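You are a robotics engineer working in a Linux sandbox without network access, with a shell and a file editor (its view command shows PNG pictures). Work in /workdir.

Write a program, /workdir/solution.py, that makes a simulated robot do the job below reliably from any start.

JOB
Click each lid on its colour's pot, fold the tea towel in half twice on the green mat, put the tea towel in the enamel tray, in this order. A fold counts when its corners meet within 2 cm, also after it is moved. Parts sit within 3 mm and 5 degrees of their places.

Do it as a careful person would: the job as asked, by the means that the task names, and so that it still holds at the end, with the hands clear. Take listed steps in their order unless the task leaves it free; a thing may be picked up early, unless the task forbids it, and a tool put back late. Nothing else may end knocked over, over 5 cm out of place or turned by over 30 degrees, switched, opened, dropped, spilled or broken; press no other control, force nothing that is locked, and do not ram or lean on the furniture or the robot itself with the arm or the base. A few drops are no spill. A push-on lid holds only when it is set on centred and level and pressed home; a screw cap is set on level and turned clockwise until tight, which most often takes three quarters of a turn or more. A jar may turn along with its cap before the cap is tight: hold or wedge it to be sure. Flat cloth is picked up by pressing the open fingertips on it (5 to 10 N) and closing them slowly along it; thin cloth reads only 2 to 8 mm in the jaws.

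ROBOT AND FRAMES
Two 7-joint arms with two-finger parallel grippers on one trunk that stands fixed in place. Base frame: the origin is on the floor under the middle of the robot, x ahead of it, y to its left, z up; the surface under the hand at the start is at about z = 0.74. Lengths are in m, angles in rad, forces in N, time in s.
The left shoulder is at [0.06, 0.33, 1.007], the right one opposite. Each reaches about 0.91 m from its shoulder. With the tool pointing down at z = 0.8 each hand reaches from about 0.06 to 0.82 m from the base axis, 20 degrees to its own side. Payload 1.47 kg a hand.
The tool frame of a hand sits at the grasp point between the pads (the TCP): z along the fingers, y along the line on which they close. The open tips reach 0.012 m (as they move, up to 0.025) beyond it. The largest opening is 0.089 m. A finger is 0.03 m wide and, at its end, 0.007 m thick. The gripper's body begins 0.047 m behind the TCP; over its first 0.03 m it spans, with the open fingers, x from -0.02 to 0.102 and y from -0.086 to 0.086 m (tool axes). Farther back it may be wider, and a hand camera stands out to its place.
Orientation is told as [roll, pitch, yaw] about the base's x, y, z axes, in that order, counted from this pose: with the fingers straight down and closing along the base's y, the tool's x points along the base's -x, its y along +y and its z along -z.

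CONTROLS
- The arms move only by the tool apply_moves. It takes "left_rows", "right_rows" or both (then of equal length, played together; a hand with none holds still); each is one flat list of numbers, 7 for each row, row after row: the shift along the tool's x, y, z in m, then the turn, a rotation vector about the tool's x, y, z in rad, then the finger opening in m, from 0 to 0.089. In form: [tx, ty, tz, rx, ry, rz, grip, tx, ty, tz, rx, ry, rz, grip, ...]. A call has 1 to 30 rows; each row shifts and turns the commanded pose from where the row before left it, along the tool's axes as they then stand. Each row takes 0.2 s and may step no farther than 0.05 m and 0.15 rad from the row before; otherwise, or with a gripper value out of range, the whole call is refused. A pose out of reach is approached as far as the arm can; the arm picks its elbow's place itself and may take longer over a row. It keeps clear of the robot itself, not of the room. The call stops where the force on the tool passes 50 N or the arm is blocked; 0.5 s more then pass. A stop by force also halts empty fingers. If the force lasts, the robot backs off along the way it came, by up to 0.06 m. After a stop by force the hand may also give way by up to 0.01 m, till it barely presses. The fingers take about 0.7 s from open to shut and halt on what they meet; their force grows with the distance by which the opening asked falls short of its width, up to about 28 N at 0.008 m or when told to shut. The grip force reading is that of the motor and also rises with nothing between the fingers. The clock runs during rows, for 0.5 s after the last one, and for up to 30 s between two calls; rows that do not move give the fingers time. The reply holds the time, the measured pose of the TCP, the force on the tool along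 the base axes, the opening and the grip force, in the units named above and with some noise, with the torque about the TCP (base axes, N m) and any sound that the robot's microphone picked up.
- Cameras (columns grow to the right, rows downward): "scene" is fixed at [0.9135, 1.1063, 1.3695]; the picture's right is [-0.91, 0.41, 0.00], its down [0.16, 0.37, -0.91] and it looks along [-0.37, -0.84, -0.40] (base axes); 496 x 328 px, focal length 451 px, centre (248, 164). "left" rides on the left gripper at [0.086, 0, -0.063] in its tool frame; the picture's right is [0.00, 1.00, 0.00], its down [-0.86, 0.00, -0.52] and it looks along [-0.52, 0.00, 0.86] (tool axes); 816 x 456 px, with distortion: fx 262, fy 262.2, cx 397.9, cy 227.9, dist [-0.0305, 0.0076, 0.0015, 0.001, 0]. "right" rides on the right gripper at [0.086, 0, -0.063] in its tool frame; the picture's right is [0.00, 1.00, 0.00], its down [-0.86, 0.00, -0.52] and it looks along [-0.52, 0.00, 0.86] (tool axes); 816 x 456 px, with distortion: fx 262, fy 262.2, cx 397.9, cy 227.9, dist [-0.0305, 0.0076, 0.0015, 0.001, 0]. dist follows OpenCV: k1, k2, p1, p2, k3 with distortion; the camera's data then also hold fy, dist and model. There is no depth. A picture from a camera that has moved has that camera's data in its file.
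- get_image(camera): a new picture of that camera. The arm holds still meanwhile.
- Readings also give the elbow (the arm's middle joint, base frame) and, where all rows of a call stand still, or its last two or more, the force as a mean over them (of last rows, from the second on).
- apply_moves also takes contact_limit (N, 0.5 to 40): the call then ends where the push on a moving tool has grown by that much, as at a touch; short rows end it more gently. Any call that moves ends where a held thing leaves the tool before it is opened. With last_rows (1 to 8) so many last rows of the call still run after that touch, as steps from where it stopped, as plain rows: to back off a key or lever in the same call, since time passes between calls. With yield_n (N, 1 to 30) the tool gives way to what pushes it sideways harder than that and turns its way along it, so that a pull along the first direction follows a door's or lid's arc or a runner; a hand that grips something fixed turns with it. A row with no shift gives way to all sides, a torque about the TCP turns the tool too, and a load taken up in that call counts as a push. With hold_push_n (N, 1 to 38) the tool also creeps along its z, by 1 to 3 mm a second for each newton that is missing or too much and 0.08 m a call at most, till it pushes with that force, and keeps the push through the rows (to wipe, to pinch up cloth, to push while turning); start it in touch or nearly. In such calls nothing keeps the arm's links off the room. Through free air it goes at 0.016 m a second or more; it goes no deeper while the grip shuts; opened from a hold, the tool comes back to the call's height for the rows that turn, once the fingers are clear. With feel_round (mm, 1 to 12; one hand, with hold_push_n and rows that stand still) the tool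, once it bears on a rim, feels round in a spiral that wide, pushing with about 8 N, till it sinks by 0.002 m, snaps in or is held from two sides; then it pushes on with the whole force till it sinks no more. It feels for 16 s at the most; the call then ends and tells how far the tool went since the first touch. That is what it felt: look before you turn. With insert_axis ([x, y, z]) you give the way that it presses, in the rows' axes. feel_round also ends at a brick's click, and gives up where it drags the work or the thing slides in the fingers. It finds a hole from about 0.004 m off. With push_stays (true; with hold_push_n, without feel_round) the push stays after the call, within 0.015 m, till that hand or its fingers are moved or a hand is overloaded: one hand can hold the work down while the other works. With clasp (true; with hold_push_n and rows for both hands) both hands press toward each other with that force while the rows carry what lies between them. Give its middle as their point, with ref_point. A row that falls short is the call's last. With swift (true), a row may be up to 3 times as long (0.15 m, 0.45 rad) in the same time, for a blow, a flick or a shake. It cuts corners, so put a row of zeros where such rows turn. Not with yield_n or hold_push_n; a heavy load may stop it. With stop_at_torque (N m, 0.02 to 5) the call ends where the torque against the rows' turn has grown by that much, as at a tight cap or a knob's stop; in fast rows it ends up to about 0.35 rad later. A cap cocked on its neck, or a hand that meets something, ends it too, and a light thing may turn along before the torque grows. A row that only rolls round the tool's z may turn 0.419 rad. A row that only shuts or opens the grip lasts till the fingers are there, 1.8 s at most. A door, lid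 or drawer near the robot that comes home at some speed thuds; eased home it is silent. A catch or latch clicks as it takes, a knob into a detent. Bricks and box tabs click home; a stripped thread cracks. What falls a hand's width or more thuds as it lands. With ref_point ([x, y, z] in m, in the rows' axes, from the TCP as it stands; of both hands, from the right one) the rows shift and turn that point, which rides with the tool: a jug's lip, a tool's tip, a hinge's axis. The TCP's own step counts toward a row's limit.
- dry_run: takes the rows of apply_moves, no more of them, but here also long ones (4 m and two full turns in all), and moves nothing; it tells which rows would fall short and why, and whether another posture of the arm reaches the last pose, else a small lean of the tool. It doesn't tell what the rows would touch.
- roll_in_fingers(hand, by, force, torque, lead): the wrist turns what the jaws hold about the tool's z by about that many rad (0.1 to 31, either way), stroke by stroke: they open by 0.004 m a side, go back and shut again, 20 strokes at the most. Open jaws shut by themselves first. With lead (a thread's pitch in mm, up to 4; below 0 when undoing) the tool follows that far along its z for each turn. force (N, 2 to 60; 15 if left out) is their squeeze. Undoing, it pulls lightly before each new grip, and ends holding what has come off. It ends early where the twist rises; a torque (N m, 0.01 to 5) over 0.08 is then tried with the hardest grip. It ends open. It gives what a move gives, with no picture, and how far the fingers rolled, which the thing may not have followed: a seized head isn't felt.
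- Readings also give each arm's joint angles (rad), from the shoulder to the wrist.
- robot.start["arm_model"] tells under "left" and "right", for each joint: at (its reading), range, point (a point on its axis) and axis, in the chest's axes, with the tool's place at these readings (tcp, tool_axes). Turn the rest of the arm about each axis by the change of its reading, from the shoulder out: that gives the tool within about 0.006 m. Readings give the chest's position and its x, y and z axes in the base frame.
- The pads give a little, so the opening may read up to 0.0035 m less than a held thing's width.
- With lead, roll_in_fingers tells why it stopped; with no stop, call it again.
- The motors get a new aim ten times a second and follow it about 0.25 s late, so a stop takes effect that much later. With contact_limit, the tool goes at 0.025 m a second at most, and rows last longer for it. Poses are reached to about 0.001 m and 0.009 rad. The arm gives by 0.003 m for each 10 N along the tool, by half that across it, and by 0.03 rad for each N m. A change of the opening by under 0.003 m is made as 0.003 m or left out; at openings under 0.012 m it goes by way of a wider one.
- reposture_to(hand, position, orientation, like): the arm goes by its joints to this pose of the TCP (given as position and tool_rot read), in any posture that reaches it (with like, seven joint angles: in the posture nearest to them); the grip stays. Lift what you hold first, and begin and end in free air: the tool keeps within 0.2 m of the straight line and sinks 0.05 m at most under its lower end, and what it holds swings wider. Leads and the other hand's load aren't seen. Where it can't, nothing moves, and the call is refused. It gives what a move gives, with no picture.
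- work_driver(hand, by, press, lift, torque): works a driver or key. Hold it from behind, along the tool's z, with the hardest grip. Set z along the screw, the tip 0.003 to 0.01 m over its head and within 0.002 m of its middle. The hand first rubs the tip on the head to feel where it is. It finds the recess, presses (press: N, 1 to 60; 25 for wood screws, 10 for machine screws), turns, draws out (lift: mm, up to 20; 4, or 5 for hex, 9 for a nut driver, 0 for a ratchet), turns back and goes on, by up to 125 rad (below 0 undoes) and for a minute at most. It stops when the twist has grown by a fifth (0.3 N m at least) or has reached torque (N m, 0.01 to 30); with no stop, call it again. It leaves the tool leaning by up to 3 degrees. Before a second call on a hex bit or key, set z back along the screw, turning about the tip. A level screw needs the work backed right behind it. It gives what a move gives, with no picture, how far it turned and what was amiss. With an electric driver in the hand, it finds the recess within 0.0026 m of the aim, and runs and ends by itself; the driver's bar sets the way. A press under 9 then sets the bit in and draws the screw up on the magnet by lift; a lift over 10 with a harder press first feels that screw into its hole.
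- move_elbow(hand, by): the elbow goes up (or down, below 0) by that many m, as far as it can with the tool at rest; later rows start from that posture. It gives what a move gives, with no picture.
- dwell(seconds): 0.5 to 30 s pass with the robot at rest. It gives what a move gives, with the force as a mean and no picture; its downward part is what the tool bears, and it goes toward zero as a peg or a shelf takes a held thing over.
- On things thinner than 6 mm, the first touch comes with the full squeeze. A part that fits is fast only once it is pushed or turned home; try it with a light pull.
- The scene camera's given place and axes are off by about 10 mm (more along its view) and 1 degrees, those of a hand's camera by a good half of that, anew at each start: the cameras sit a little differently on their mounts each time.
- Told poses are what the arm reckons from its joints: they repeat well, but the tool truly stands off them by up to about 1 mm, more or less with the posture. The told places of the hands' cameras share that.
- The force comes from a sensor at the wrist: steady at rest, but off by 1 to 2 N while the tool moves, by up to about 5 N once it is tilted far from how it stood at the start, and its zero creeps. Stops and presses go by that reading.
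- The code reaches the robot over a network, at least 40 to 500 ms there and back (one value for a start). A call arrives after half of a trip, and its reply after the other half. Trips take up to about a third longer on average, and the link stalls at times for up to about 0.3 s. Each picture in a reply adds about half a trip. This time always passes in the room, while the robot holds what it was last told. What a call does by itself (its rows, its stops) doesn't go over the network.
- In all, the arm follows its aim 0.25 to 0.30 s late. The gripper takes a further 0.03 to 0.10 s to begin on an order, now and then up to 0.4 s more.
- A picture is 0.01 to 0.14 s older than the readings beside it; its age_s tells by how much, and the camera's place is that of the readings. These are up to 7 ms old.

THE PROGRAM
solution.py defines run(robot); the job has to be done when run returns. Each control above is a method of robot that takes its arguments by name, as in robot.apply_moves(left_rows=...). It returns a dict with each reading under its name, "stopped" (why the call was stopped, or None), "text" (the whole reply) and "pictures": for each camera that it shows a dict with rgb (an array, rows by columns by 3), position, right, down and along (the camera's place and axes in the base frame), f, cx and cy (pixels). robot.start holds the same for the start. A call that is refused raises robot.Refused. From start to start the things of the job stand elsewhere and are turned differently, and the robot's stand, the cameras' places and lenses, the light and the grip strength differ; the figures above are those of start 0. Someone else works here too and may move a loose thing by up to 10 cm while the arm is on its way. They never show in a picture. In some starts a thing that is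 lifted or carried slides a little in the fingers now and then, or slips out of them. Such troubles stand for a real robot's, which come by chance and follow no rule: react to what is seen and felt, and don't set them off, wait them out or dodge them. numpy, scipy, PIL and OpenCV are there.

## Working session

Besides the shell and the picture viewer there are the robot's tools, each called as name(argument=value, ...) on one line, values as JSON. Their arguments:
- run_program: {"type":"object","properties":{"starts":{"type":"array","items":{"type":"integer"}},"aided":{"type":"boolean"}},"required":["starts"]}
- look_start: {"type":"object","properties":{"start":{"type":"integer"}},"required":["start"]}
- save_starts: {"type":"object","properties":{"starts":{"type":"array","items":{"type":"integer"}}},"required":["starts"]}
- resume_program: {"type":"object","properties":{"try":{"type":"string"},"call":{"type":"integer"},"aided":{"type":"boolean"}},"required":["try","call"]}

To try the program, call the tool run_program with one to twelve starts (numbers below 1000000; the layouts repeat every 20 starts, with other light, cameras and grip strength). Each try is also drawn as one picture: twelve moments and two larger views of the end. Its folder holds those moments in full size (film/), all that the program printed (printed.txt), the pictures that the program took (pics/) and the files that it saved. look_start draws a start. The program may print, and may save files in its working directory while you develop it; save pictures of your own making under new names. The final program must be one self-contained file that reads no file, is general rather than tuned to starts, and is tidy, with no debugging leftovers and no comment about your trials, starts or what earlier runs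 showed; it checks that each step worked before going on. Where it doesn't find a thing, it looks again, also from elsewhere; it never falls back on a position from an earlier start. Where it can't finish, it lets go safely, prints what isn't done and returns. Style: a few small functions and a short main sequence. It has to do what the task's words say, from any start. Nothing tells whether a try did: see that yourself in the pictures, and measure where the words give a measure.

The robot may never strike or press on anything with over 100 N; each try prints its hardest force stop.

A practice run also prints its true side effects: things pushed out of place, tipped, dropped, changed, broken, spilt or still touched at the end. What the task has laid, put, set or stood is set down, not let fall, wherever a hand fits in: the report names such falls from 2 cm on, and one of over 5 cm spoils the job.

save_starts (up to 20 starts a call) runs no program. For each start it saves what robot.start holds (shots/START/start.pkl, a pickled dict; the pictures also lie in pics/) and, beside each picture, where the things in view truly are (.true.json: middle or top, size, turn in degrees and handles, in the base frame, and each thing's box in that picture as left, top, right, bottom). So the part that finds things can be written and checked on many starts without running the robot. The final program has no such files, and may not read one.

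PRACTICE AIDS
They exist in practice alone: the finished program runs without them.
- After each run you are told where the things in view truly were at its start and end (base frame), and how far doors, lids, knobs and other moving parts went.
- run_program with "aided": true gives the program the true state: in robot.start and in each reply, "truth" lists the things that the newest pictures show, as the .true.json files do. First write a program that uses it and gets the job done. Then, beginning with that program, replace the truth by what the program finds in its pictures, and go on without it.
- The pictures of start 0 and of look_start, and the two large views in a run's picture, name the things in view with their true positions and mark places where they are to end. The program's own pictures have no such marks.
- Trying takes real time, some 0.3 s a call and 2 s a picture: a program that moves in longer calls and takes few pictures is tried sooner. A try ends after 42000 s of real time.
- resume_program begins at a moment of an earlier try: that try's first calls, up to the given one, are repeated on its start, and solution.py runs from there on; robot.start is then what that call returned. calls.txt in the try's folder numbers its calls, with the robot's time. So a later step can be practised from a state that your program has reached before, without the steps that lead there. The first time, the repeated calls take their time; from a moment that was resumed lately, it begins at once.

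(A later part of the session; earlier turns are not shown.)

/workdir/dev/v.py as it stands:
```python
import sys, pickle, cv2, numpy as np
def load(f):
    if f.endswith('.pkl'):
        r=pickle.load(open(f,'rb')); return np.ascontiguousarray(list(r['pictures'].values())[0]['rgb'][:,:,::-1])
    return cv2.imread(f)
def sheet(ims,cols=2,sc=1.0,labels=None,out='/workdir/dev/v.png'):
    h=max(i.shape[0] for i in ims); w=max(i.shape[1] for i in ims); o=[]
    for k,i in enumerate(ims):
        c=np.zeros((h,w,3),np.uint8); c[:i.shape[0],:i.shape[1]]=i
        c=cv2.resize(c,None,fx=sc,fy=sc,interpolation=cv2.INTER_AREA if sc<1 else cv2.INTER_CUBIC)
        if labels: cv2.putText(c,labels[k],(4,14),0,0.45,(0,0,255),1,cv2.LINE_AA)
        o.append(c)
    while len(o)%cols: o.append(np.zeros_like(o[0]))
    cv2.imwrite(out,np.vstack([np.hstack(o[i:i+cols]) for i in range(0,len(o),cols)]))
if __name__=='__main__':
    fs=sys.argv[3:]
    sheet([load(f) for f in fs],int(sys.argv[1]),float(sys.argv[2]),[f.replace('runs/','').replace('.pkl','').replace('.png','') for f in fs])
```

View /workdir/dev/v.png

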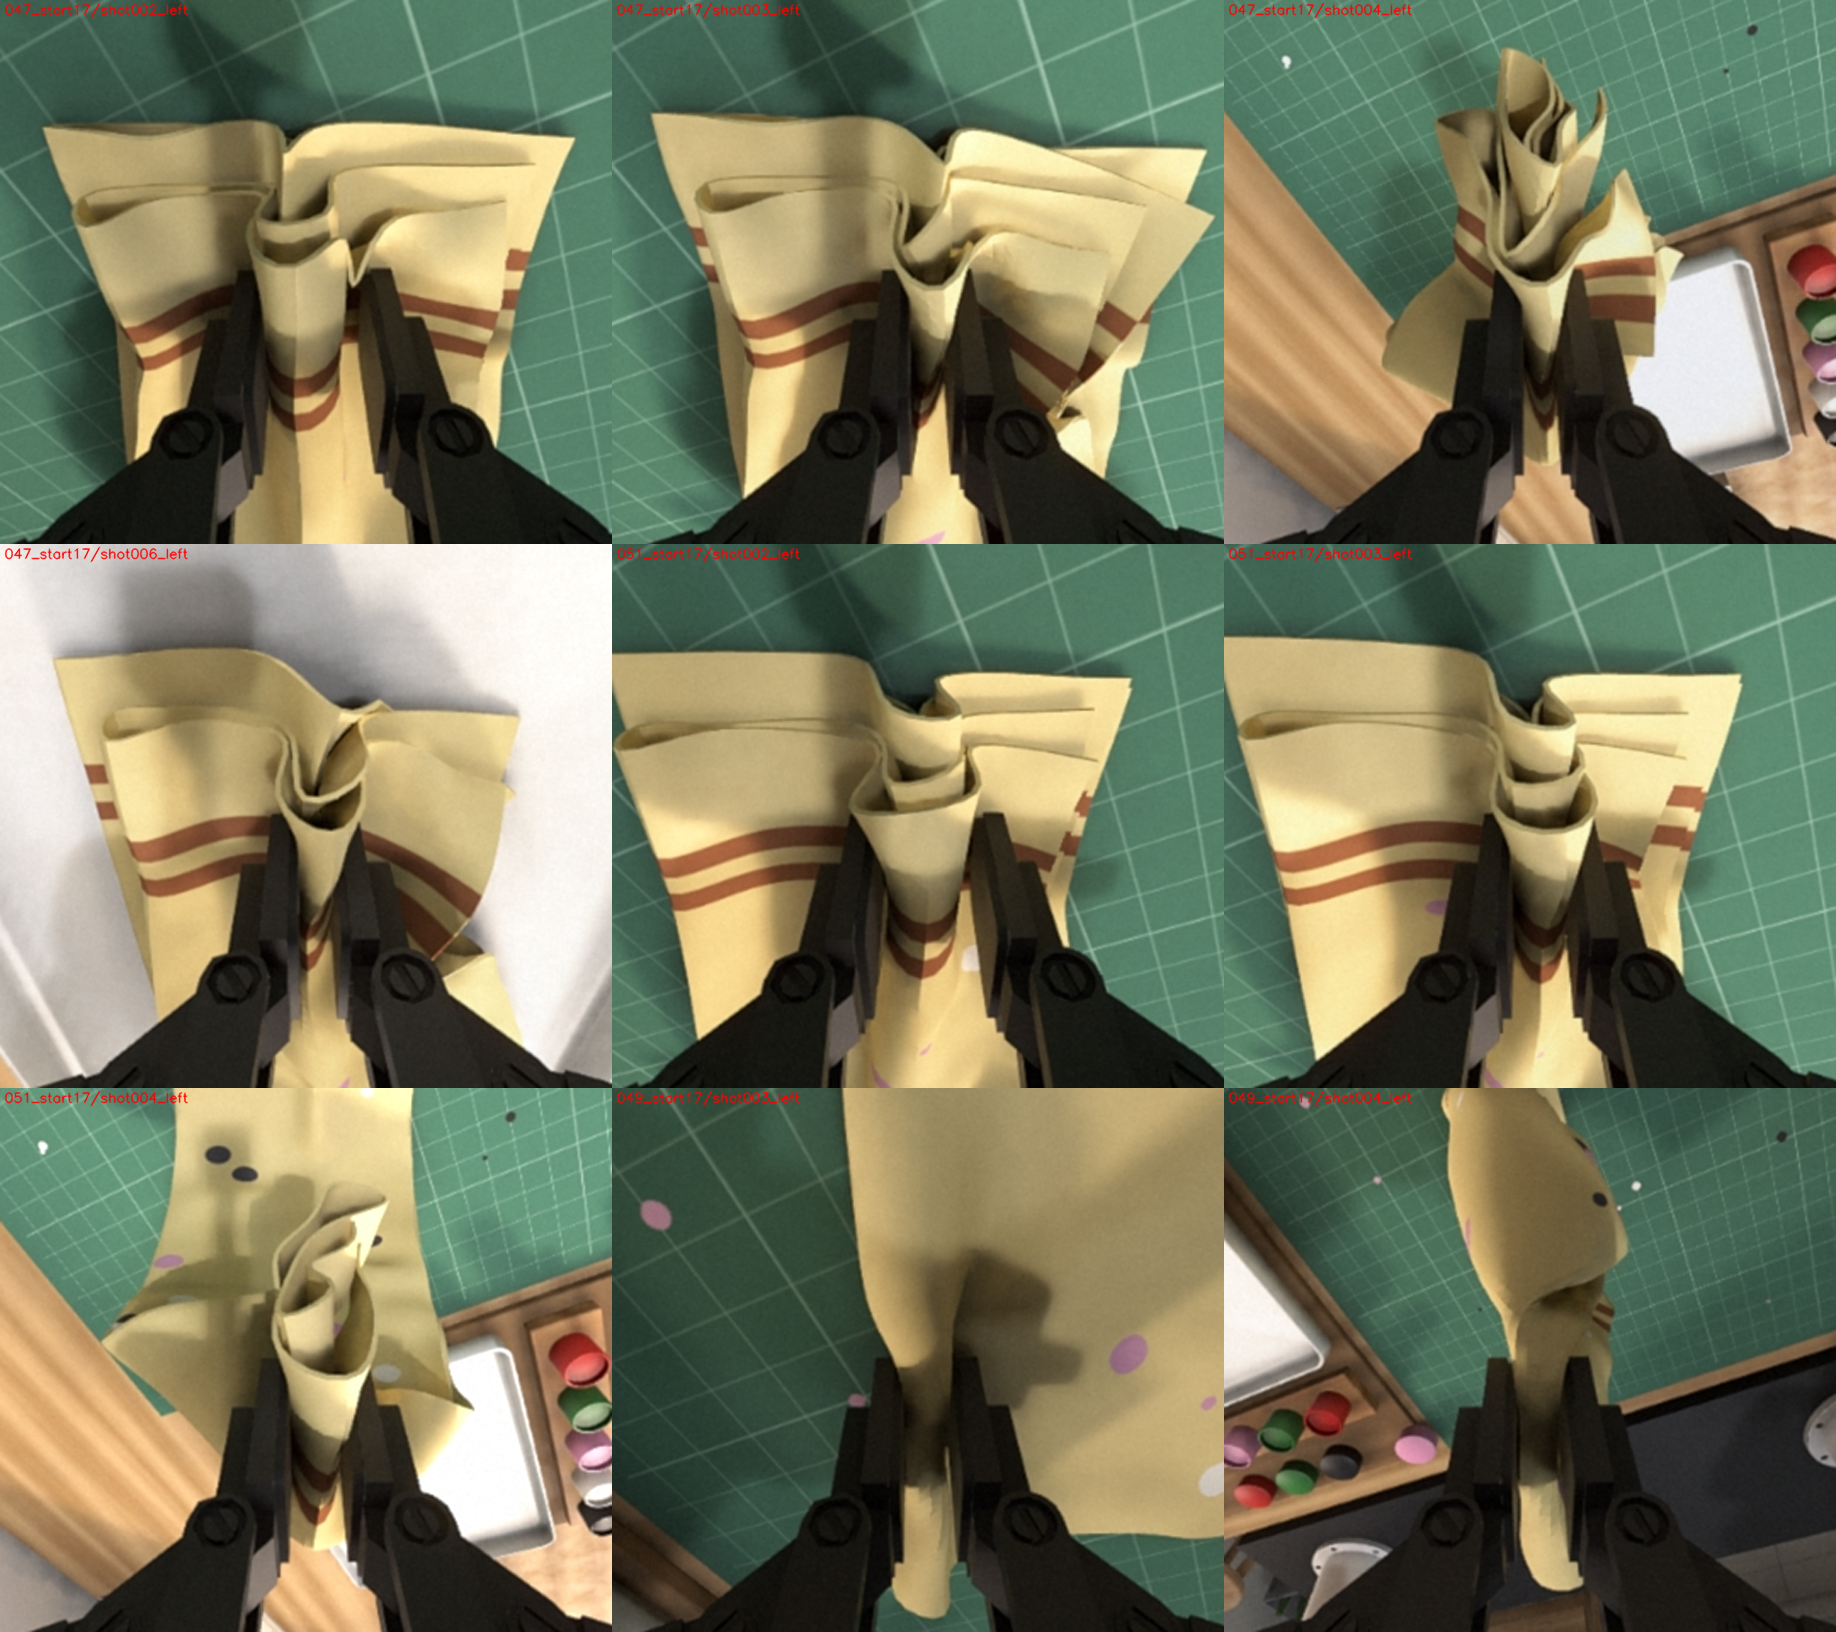

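```bash
cd /workdir; python3 - <<'EOF'
import sys; sys.path.insert(0,'dev')
from v import *
fs=['047_start17/shot002_left','047_start17/shot003_left','047_start17/shot004_left','047_start17/shot006_left','051_start17/shot002_left','051_start17/shot003_left','051_start17/shot004_left','049_start17/shot003_left','049_start17/shot004_left']
ims=[load('runs/%s.pkl'%f)[100:420,220:580] for f in fs]
sheet(ims,3,1.7,fs)
EOF
```

```text
(no output)
```

View /workdir/dev/v.png

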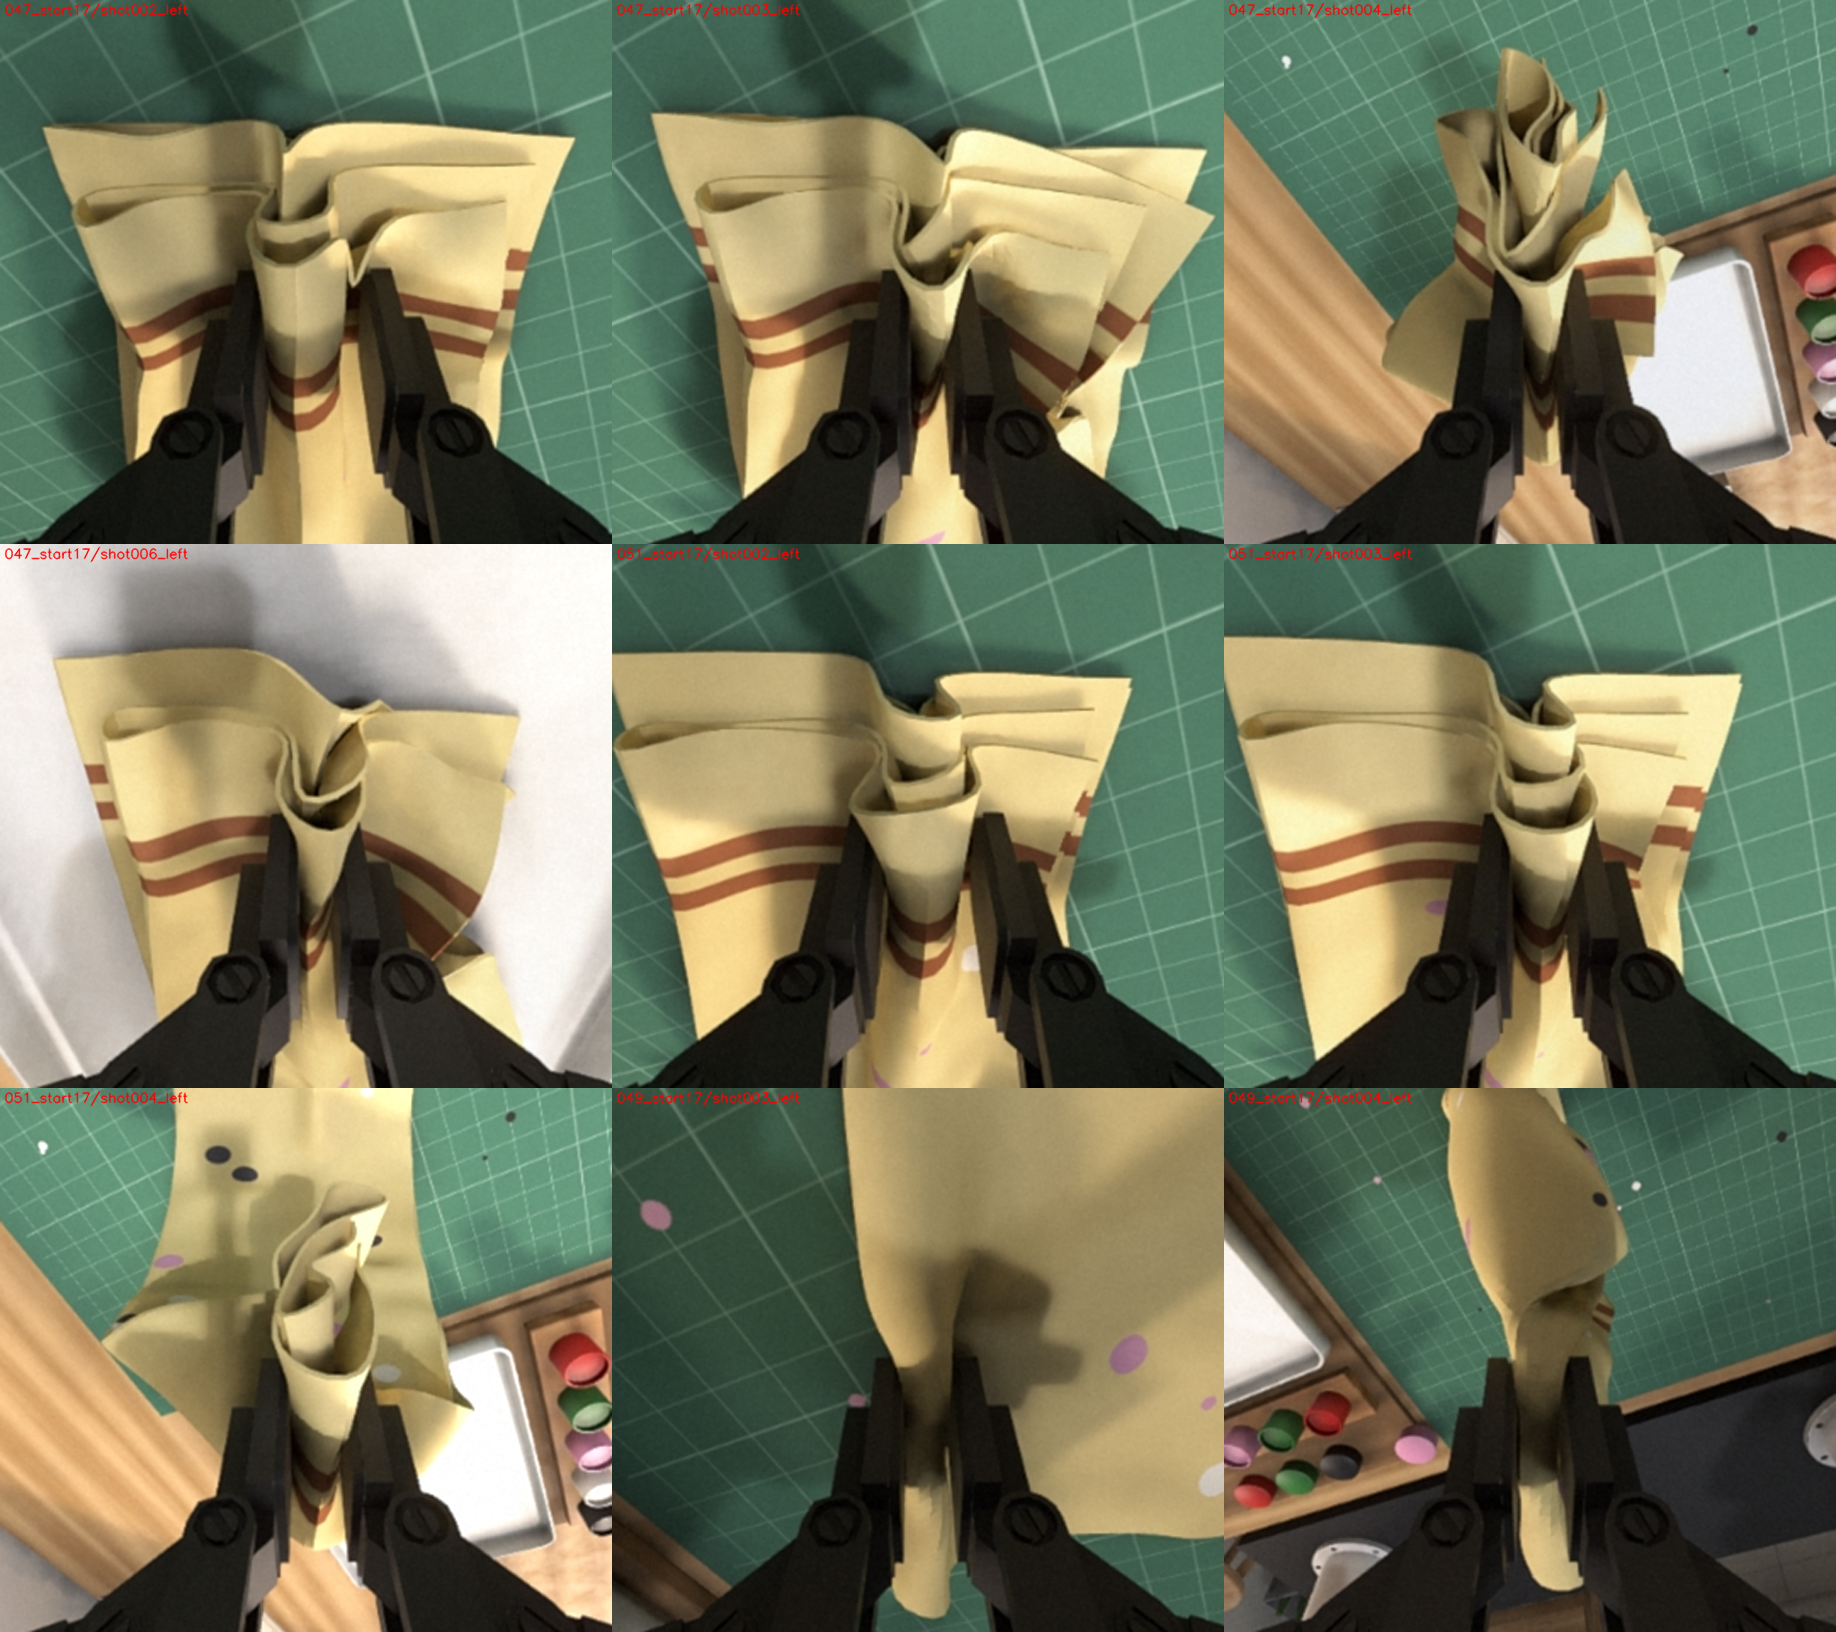

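```bash
cd /workdir; ls src dev; wc -l src/*; cat src/0_head.py src/1_arms.py src/2_sight.py
```

```text
dev:
build.sh
cal0.py
crop.py
e1.py
e10.py
e2.py
e3.py
e4.py
e5.py
e6.py
e7.py
e8.py
e9.py
kin.py
lg.sh
lib0.py
lib1.py
lib2.py
lock
m_left.png
m_right.png
m_scene.png
m_towel.py
mk.sh
mont.py
rounds.py
sl.py
src_017
sum.sh
swap.py
t_cal.py
t_col.py
t_lid.py
t_pack.py
t_pair.py
t_tow.py
t_tow2.py
t_z.py
t_zoom.py
v.png
v.py
v1.png
v2.png
vis.py
vis2.py
vis3.py
wrap.py
x1.py
x_base.py
xmk.sh

src:
0_head.py
1_arms.py
2_sight.py
4_towel_sight.py
6_towel.py
   42 src/0_head.py
  117 src/1_arms.py
  137 src/2_sight.py
  139 src/4_towel_sight.py
  259 src/6_towel.py
  694 total
"""Clicks the lids on their pots, folds the tea towel twice on the mat and lays it in the tray."""
from collections import namedtuple

import cv2
import numpy as np
from numpy.linalg import norm
from scipy.optimize import least_squares
from scipy.spatial.transform import Rotation as Rot

PI = np.pi
TABLE = 0.74
MAT_HALF = np.array([0.25, 0.32])
SIDE = {'left': 1, 'right': -1}
HANDS = tuple(SIDE)
OPEN = 0.089


class Unfinished(Exception):
    """A step that could not be done."""


def unit(v):
    v = np.asarray(v, float)
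    return v / np.maximum(norm(v, axis=-1, keepdims=True), 1e-9)


def heading(v):
    return np.arctan2(v[1], v[0])


def towards(angle):
    return np.array([np.cos(angle), np.sin(angle)])


def across(v):
    return np.array([-v[1], v[0]])


def bell(error, width):
    return np.exp(-(error / width) ** 2)


# ---------------------------------------------------------------- arms
# A pose is [x, y, z, yaw, lean x, lean y]; the lean swings the fingertips out from straight down.

def tool_axes(yaw, lean):
    turn = Rot.from_rotvec([lean[1], -lean[0], 0]) * Rot.from_rotvec([0, 0, yaw])
    return turn.as_matrix() @ np.diag([-1.0, 1.0, -1.0])


def from_shoulder(hand, xy):
    return np.asarray(xy[:2]) - [0.06, 0.33 * SIDE[hand]]


def needed_lean(hand, xy, z, way=None):
    """The least lean, outward or else along the line 'way', with which the hand reaches this point."""
    out = from_shoulder(hand, xy)
    way = unit(out) if way is None or abs(way @ unit(out)) < 0.4 else way * np.sign(way @ out)
    for lean in np.arange(0, 1.5, 0.02):
        axis = np.r_[way * np.sin(lean), -np.cos(lean)]
        wrist = np.r_[out, z - 1.007] - 0.247 * axis
        if np.hypot(norm(np.cross(wrist, axis)) - 0.076, wrist @ axis) < 0.635:
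            break
    return way * lean


def at(hand, xy, z, yaw, lean=None):
    """The pose whose fingertips stand where those of an upright tool at (xy, z) would."""
    lean = needed_lean(hand, xy, z) if lean is None else lean
    return np.r_[np.r_[xy[:2], z] - 0.024 * (tool_axes(yaw, lean)[:, 2] + [0, 0, 1]), yaw, lean]


def touching(hand, xy, z, yaw, onward=(0, 0)):
    """Like 'at', but with both fingertips level and their lowest edges on the spot, even farther onward."""
    lean = needed_lean(hand, xy + onward, z, towards(yaw))
    edge = 0.015 * lean / max(norm(lean), 0.1)
    return at(hand, xy + edge, z + 0.015 * np.sin(norm(lean)), yaw, lean)


def camera_over(xy, height, yaw, tip=0.35):
    """The pose that puts the hand's camera that high above a point of the table."""
    lean = -towards(yaw) * tip
    return np.r_[np.r_[xy, TABLE + height] - tool_axes(yaw, lean) @ [0.086, 0, -0.063], yaw, lean]


def yaw_closing_along(hand, angle, xy, later_turn=0.0):
    """The yaw that closes the jaws along this angle and leaves the wrist most room."""
    easiest = heading(from_shoulder(hand, xy)) / 2 + SIDE[hand] * PI - later_turn / 2
    return easiest + (angle - easiest) % PI - PI / 2


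def row(a, b, grip):
    first, second = tool_axes(a[3], a[4:]), tool_axes(b[3], b[4:])
    return [*(first.T @ (b[:3] - a[:3])), *Rot.from_matrix(first.T @ second).as_rotvec(), grip]


class Rig:
    """The robot, its latest readings and what is known of the cameras and the mat."""

    def __init__(self, robot):
        self.robot, self.last = robot, robot.start
        self.grip = {hand: OPEN for hand in HANDS}
        self.mount = {hand: np.zeros(6) for hand in HANDS}
        self.mat = None
        self.free_edge = -1     # the towel's edge that was laid down first: -1 near, 1 far

    def pose(self, hand):
        turn = Rot.from_euler('xyz', self.last[hand + '_tool_rot'])
        place, along = self.last[hand + '_position'], turn.apply([0, 0, -1])
        lean = unit(along[:2]) * np.arctan2(norm(along[:2]), -along[2])
        yaw = heading((Rot.from_rotvec([-lean[1], lean[0], 0]) * turn).apply([1, 0, 0]))
        wrist = heading(from_shoulder(hand, place)) + SIDE[hand] * (PI + self.last[hand + '_joint angles'][6])
        return np.r_[place, yaw + 2 * PI * np.round((wrist - yaw) / (2 * PI)), lean]

    def nudged(self, hand, x=0.0, y=0.0, z=0.0):
        """The pose that has the fingertips so far from where they are."""
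        pose = self.pose(hand)
        place = pose[:3] + 0.024 * (tool_axes(pose[3], pose[4:])[:, 2] + [0, 0, 1]) + [x, y, z]
        return at(hand, place, place[2], pose[3])

    def gap(self, hand):
        return self.last[hand + '_finger_gap']

    def holds(self, *hands):
        return all(self.grip[hand] == 0 and 0.001 < self.gap(hand) < 0.018 for hand in hands)

    def play(self, rows, **options):
        """Plays rows for one or both hands; tells whether all of them ran."""
        for k in range(0, max(map(len, rows.values())), 30):
            flat = {hand + '_rows': np.ravel(rows[hand][k:k + 30]).tolist() for hand in rows}
            self.last = self.robot.apply_moves(**flat, **options)
            if self.last['stopped']:
                return False
        return True

    def go(self, ways, grip=None, step=0.048, swift=False, **options):
        """Moves hands through poses ({hand: [pose, ...]}), in step with each other."""
        turn = 0.138
        if swift:
            step, turn, options = 0.12, 0.38, dict(options, swift=True)
        if grip is not None:
            self.grip.update(dict.fromkeys(ways, grip))
        paths = {hand: [self.pose(hand)] for hand in ways}
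        for aims in zip(*ways.values()):
            legs = [aim - paths[hand][-1] for hand, aim in zip(ways, aims)]
            count = int(max(max(norm(leg[:3]) / step, norm(leg[3:]) / turn) for leg in legs)) + 1
            for hand, aim in zip(ways, aims):
                paths[hand] += list(np.linspace(paths[hand][-1], aim, count + 1)[1:])
        rows = {hand: [row(a, b, self.grip[hand]) for a, b in zip(path, path[1:])] for hand, path in paths.items()}
        return self.play(rows, **options)

    def fingers(self, hands, gaps):
        self.grip.update(dict.fromkeys(hands, gaps[-1]))
        return self.play({hand: [[0] * 6 + [gap] for gap in gaps] for hand in hands})

    def view(self, hand):
        return View(self.robot.get_image(camera=hand)['pictures'][hand], self.mount[hand])


# ---------------------------------------------------------------- cameras

MAT_TINT = np.array([-0.44, -0.17])     # log(red / green), log(blue / green) under white light


class View:
    """A hand camera's picture with its geometry; mount is the camera's error (shift, turn)."""

    def __init__(self, picture, mount):
        self.rgb = picture['rgb']
        self.lens = np.array([[picture['f'], 0, picture['cx']], [0, picture['fy'], picture['cy']], [0, 0, 1.0]])
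        self.dist = np.array(picture['dist'], float)
        self.told_axes = Rot.from_matrix(np.array([picture[k] for k in ('right', 'down', 'along')]).T).as_matrix()
        self.told_place = np.array(picture['position'], float)
        self.correct(mount)
        smooth = cv2.GaussianBlur(self.rgb.astype(np.float32), (0, 0), 0.8)
        self.light = smooth[..., 1]
        self.tint = np.log((smooth[..., ::2] + 4) / (smooth[..., 1:2] + 4))
        red, blue = self.tint[..., 0], self.tint[..., 1]
        self.mat = biggest(closed((red < -0.2) & (blue < 0.15) & (blue - red > 0.12) & (self.light > 25), 1))
        if self.mat.sum() > 2000:
            self.tint -= np.median(self.tint[self.mat], 0) - MAT_TINT

    def correct(self, mount):
        self.place = self.told_place + self.told_axes @ mount[:3]
        self.axes = self.told_axes @ Rot.from_rotvec(mount[3:]).as_matrix()

    def pixel(self, points):
        local = (np.asarray(points, float) - self.place) @ self.axes
        x, y = np.moveaxis(np.clip(local[..., :2] / np.maximum(local[..., 2:], 1e-6), -2.2, 2.2), -1, 0)
        k1, k2, p1, p2, k3 = self.dist
        r2 = x * x + y * y
        radial = 1 + r2 * (k1 + r2 * (k2 + r2 * k3))
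        u = x * radial + 2 * p1 * x * y + p2 * (r2 + 2 * x * x)
        v = y * radial + p1 * (r2 + 2 * y * y) + 2 * p2 * x * y
        return np.stack([u, v], -1) * np.diag(self.lens)[:2] + self.lens[:2, 2]

    def rays(self, pixels):
        flat = cv2.undistortPoints(np.asarray(pixels, float).reshape(-1, 1, 2), self.lens, self.dist)[:, 0]
        return np.c_[flat, np.ones(len(flat))]

    def ground(self, rays, z):
        way = rays @ self.axes.T
        return self.place[:2] + way[:, :2] * (z - self.place[2]) / np.minimum(way[:, 2:], -1e-3)

    def read(self, image, xy, z):
        """The values of an image (of this picture's shape) at points of a level plane."""
        pixels = self.pixel(np.concatenate([xy, np.full_like(xy[..., :1], z)], -1))
        return sample(image, pixels)


def sample(image, pixels):
    spots = np.asarray(pixels, np.float32).reshape(len(pixels), -1, 2)
    values = cv2.remap(image.astype(np.float32), spots, None, cv2.INTER_LINEAR)
    return values.reshape(pixels.shape[:-1] + image.shape[2:])


def grid(low, high, cell):
    return np.stack(np.meshgrid(*[np.arange(a, b, cell) for a, b in zip(low, high)], indexing='ij'), -1)


def morphed(mask, how, radius):
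    ball = cv2.getStructuringElement(cv2.MORPH_ELLIPSE, (2 * radius + 1,) * 2)
    return cv2.morphologyEx(mask.astype(np.uint8), how, ball) > 0


def closed(mask, radius):
    return morphed(mask, cv2.MORPH_CLOSE, radius)


def opened(mask, radius):
    return morphed(mask, cv2.MORPH_OPEN, radius)


def biggest(mask):
    count, labels, stats, _ = cv2.connectedComponentsWithStats(mask.astype(np.uint8), connectivity=4)
    return labels == 1 + np.argmax(stats[1:, 4]) if count > 1 else mask


def border(mask):
    """The (column, row) points round a mask's one patch."""
    found = cv2.findContours(mask.astype(np.uint8), cv2.RETR_EXTERNAL, cv2.CHAIN_APPROX_NONE)[0]
    return max(found, key=len)[:, 0].astype(float) if found else np.zeros((0, 2))


def softened(misfit):
    """Residuals for a least-squares fit that outliers hardly pull."""
    return np.sign(misfit) * np.sqrt(np.log1p(misfit ** 2))


def mat_edge(view):
    """Rays to the points where the mat meets wood."""
    points = border(view.mat)
    if len(points) < 50:
        return np.zeros((0, 3))
    normal = unit(np.roll(points, -4, 0) - np.roll(points, 4, 0))[:, ::-1] * [-1, 1]
    steps = np.arange(-4, 5.01, 0.5)
    colours = sample(view.rgb, points[:, None] + steps[:, None] * normal[:, None])
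    redness = colours[..., 0] - colours[..., 1]
    inner, outer = redness[:, :3].mean(1), redness[:, -3:].mean(1)
    share = np.clip((redness - inner[:, None]) / np.maximum(outer - inner, 1)[:, None], 0, 1)
    edge = points + (steps[-1] + 0.25 - 0.5 * share.sum(1))[:, None] * normal
    red, green, blue = (colours[:, -3:].mean(1) + 4).T
    half = np.array(view.mat.shape[::-1]) / 2
    good = (red > 1.12 * green) & (green > 1.15 * blue) & (outer - inner > 25) & (abs(points - half) < half - 7).all(1)
    return view.rays(edge[good][::2]) if good.any() else np.zeros((0, 3))


def calibrate(rig, views):
    """Fits the mat's place and the cameras' mounts to the mat's edges in [(hand, view), ...]."""
    edges = [mat_edge(view) for _, view in views]
    cells = grid((0, -1), (1.3, 0.7), 0.004)
    green = biggest(opened(np.max([view.read(view.mat, cells, TABLE) > 0.5 for _, view in views], 0), 3))
    if green.sum() < 5000:
        raise Unfinished('the green mat is not in sight')
    middle, _, turn = cv2.minAreaRect(cells[green].astype(np.float32))
    x = np.r_[np.zeros(12), middle, (np.radians(turn) + PI / 4) % (PI / 2) - PI / 4, 0, 0]
    spread = np.tile([0.005] * 3 + [0.01] * 3, 2)

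    def cost(x, scale):
        misfit = []
        for (hand, view), rays in zip(views, edges):
            k = HANDS.index(hand)
            view.correct(x[6 * k:6 * k + 6])
            points = view.ground(rays, TABLE)
            off = (abs((points - x[12:14]) @ np.c_[towards(x[14]), across(towards(x[14]))]) - MAT_HALF).max(1)
            distance = np.hypot(norm(points - view.place[:2], axis=1), view.place[2] - TABLE)
            misfit.append(off * 0.4 / distance - x[15 + k])
        return np.r_[0.5 * softened(np.concatenate(misfit) / scale), x[:12] / spread, x[15:] / 0.0003]

    for scale in (0.01, 0.003, 0.001, 0.0005):
        x = least_squares(cost, x, x_scale=0.003, max_nfev=15, args=(scale,)).x
    rig.mount, rig.mat = {'left': x[:6], 'right': x[6:12]}, x[12:14]
    for hand, view in views:
        view.correct(rig.mount[hand])
```

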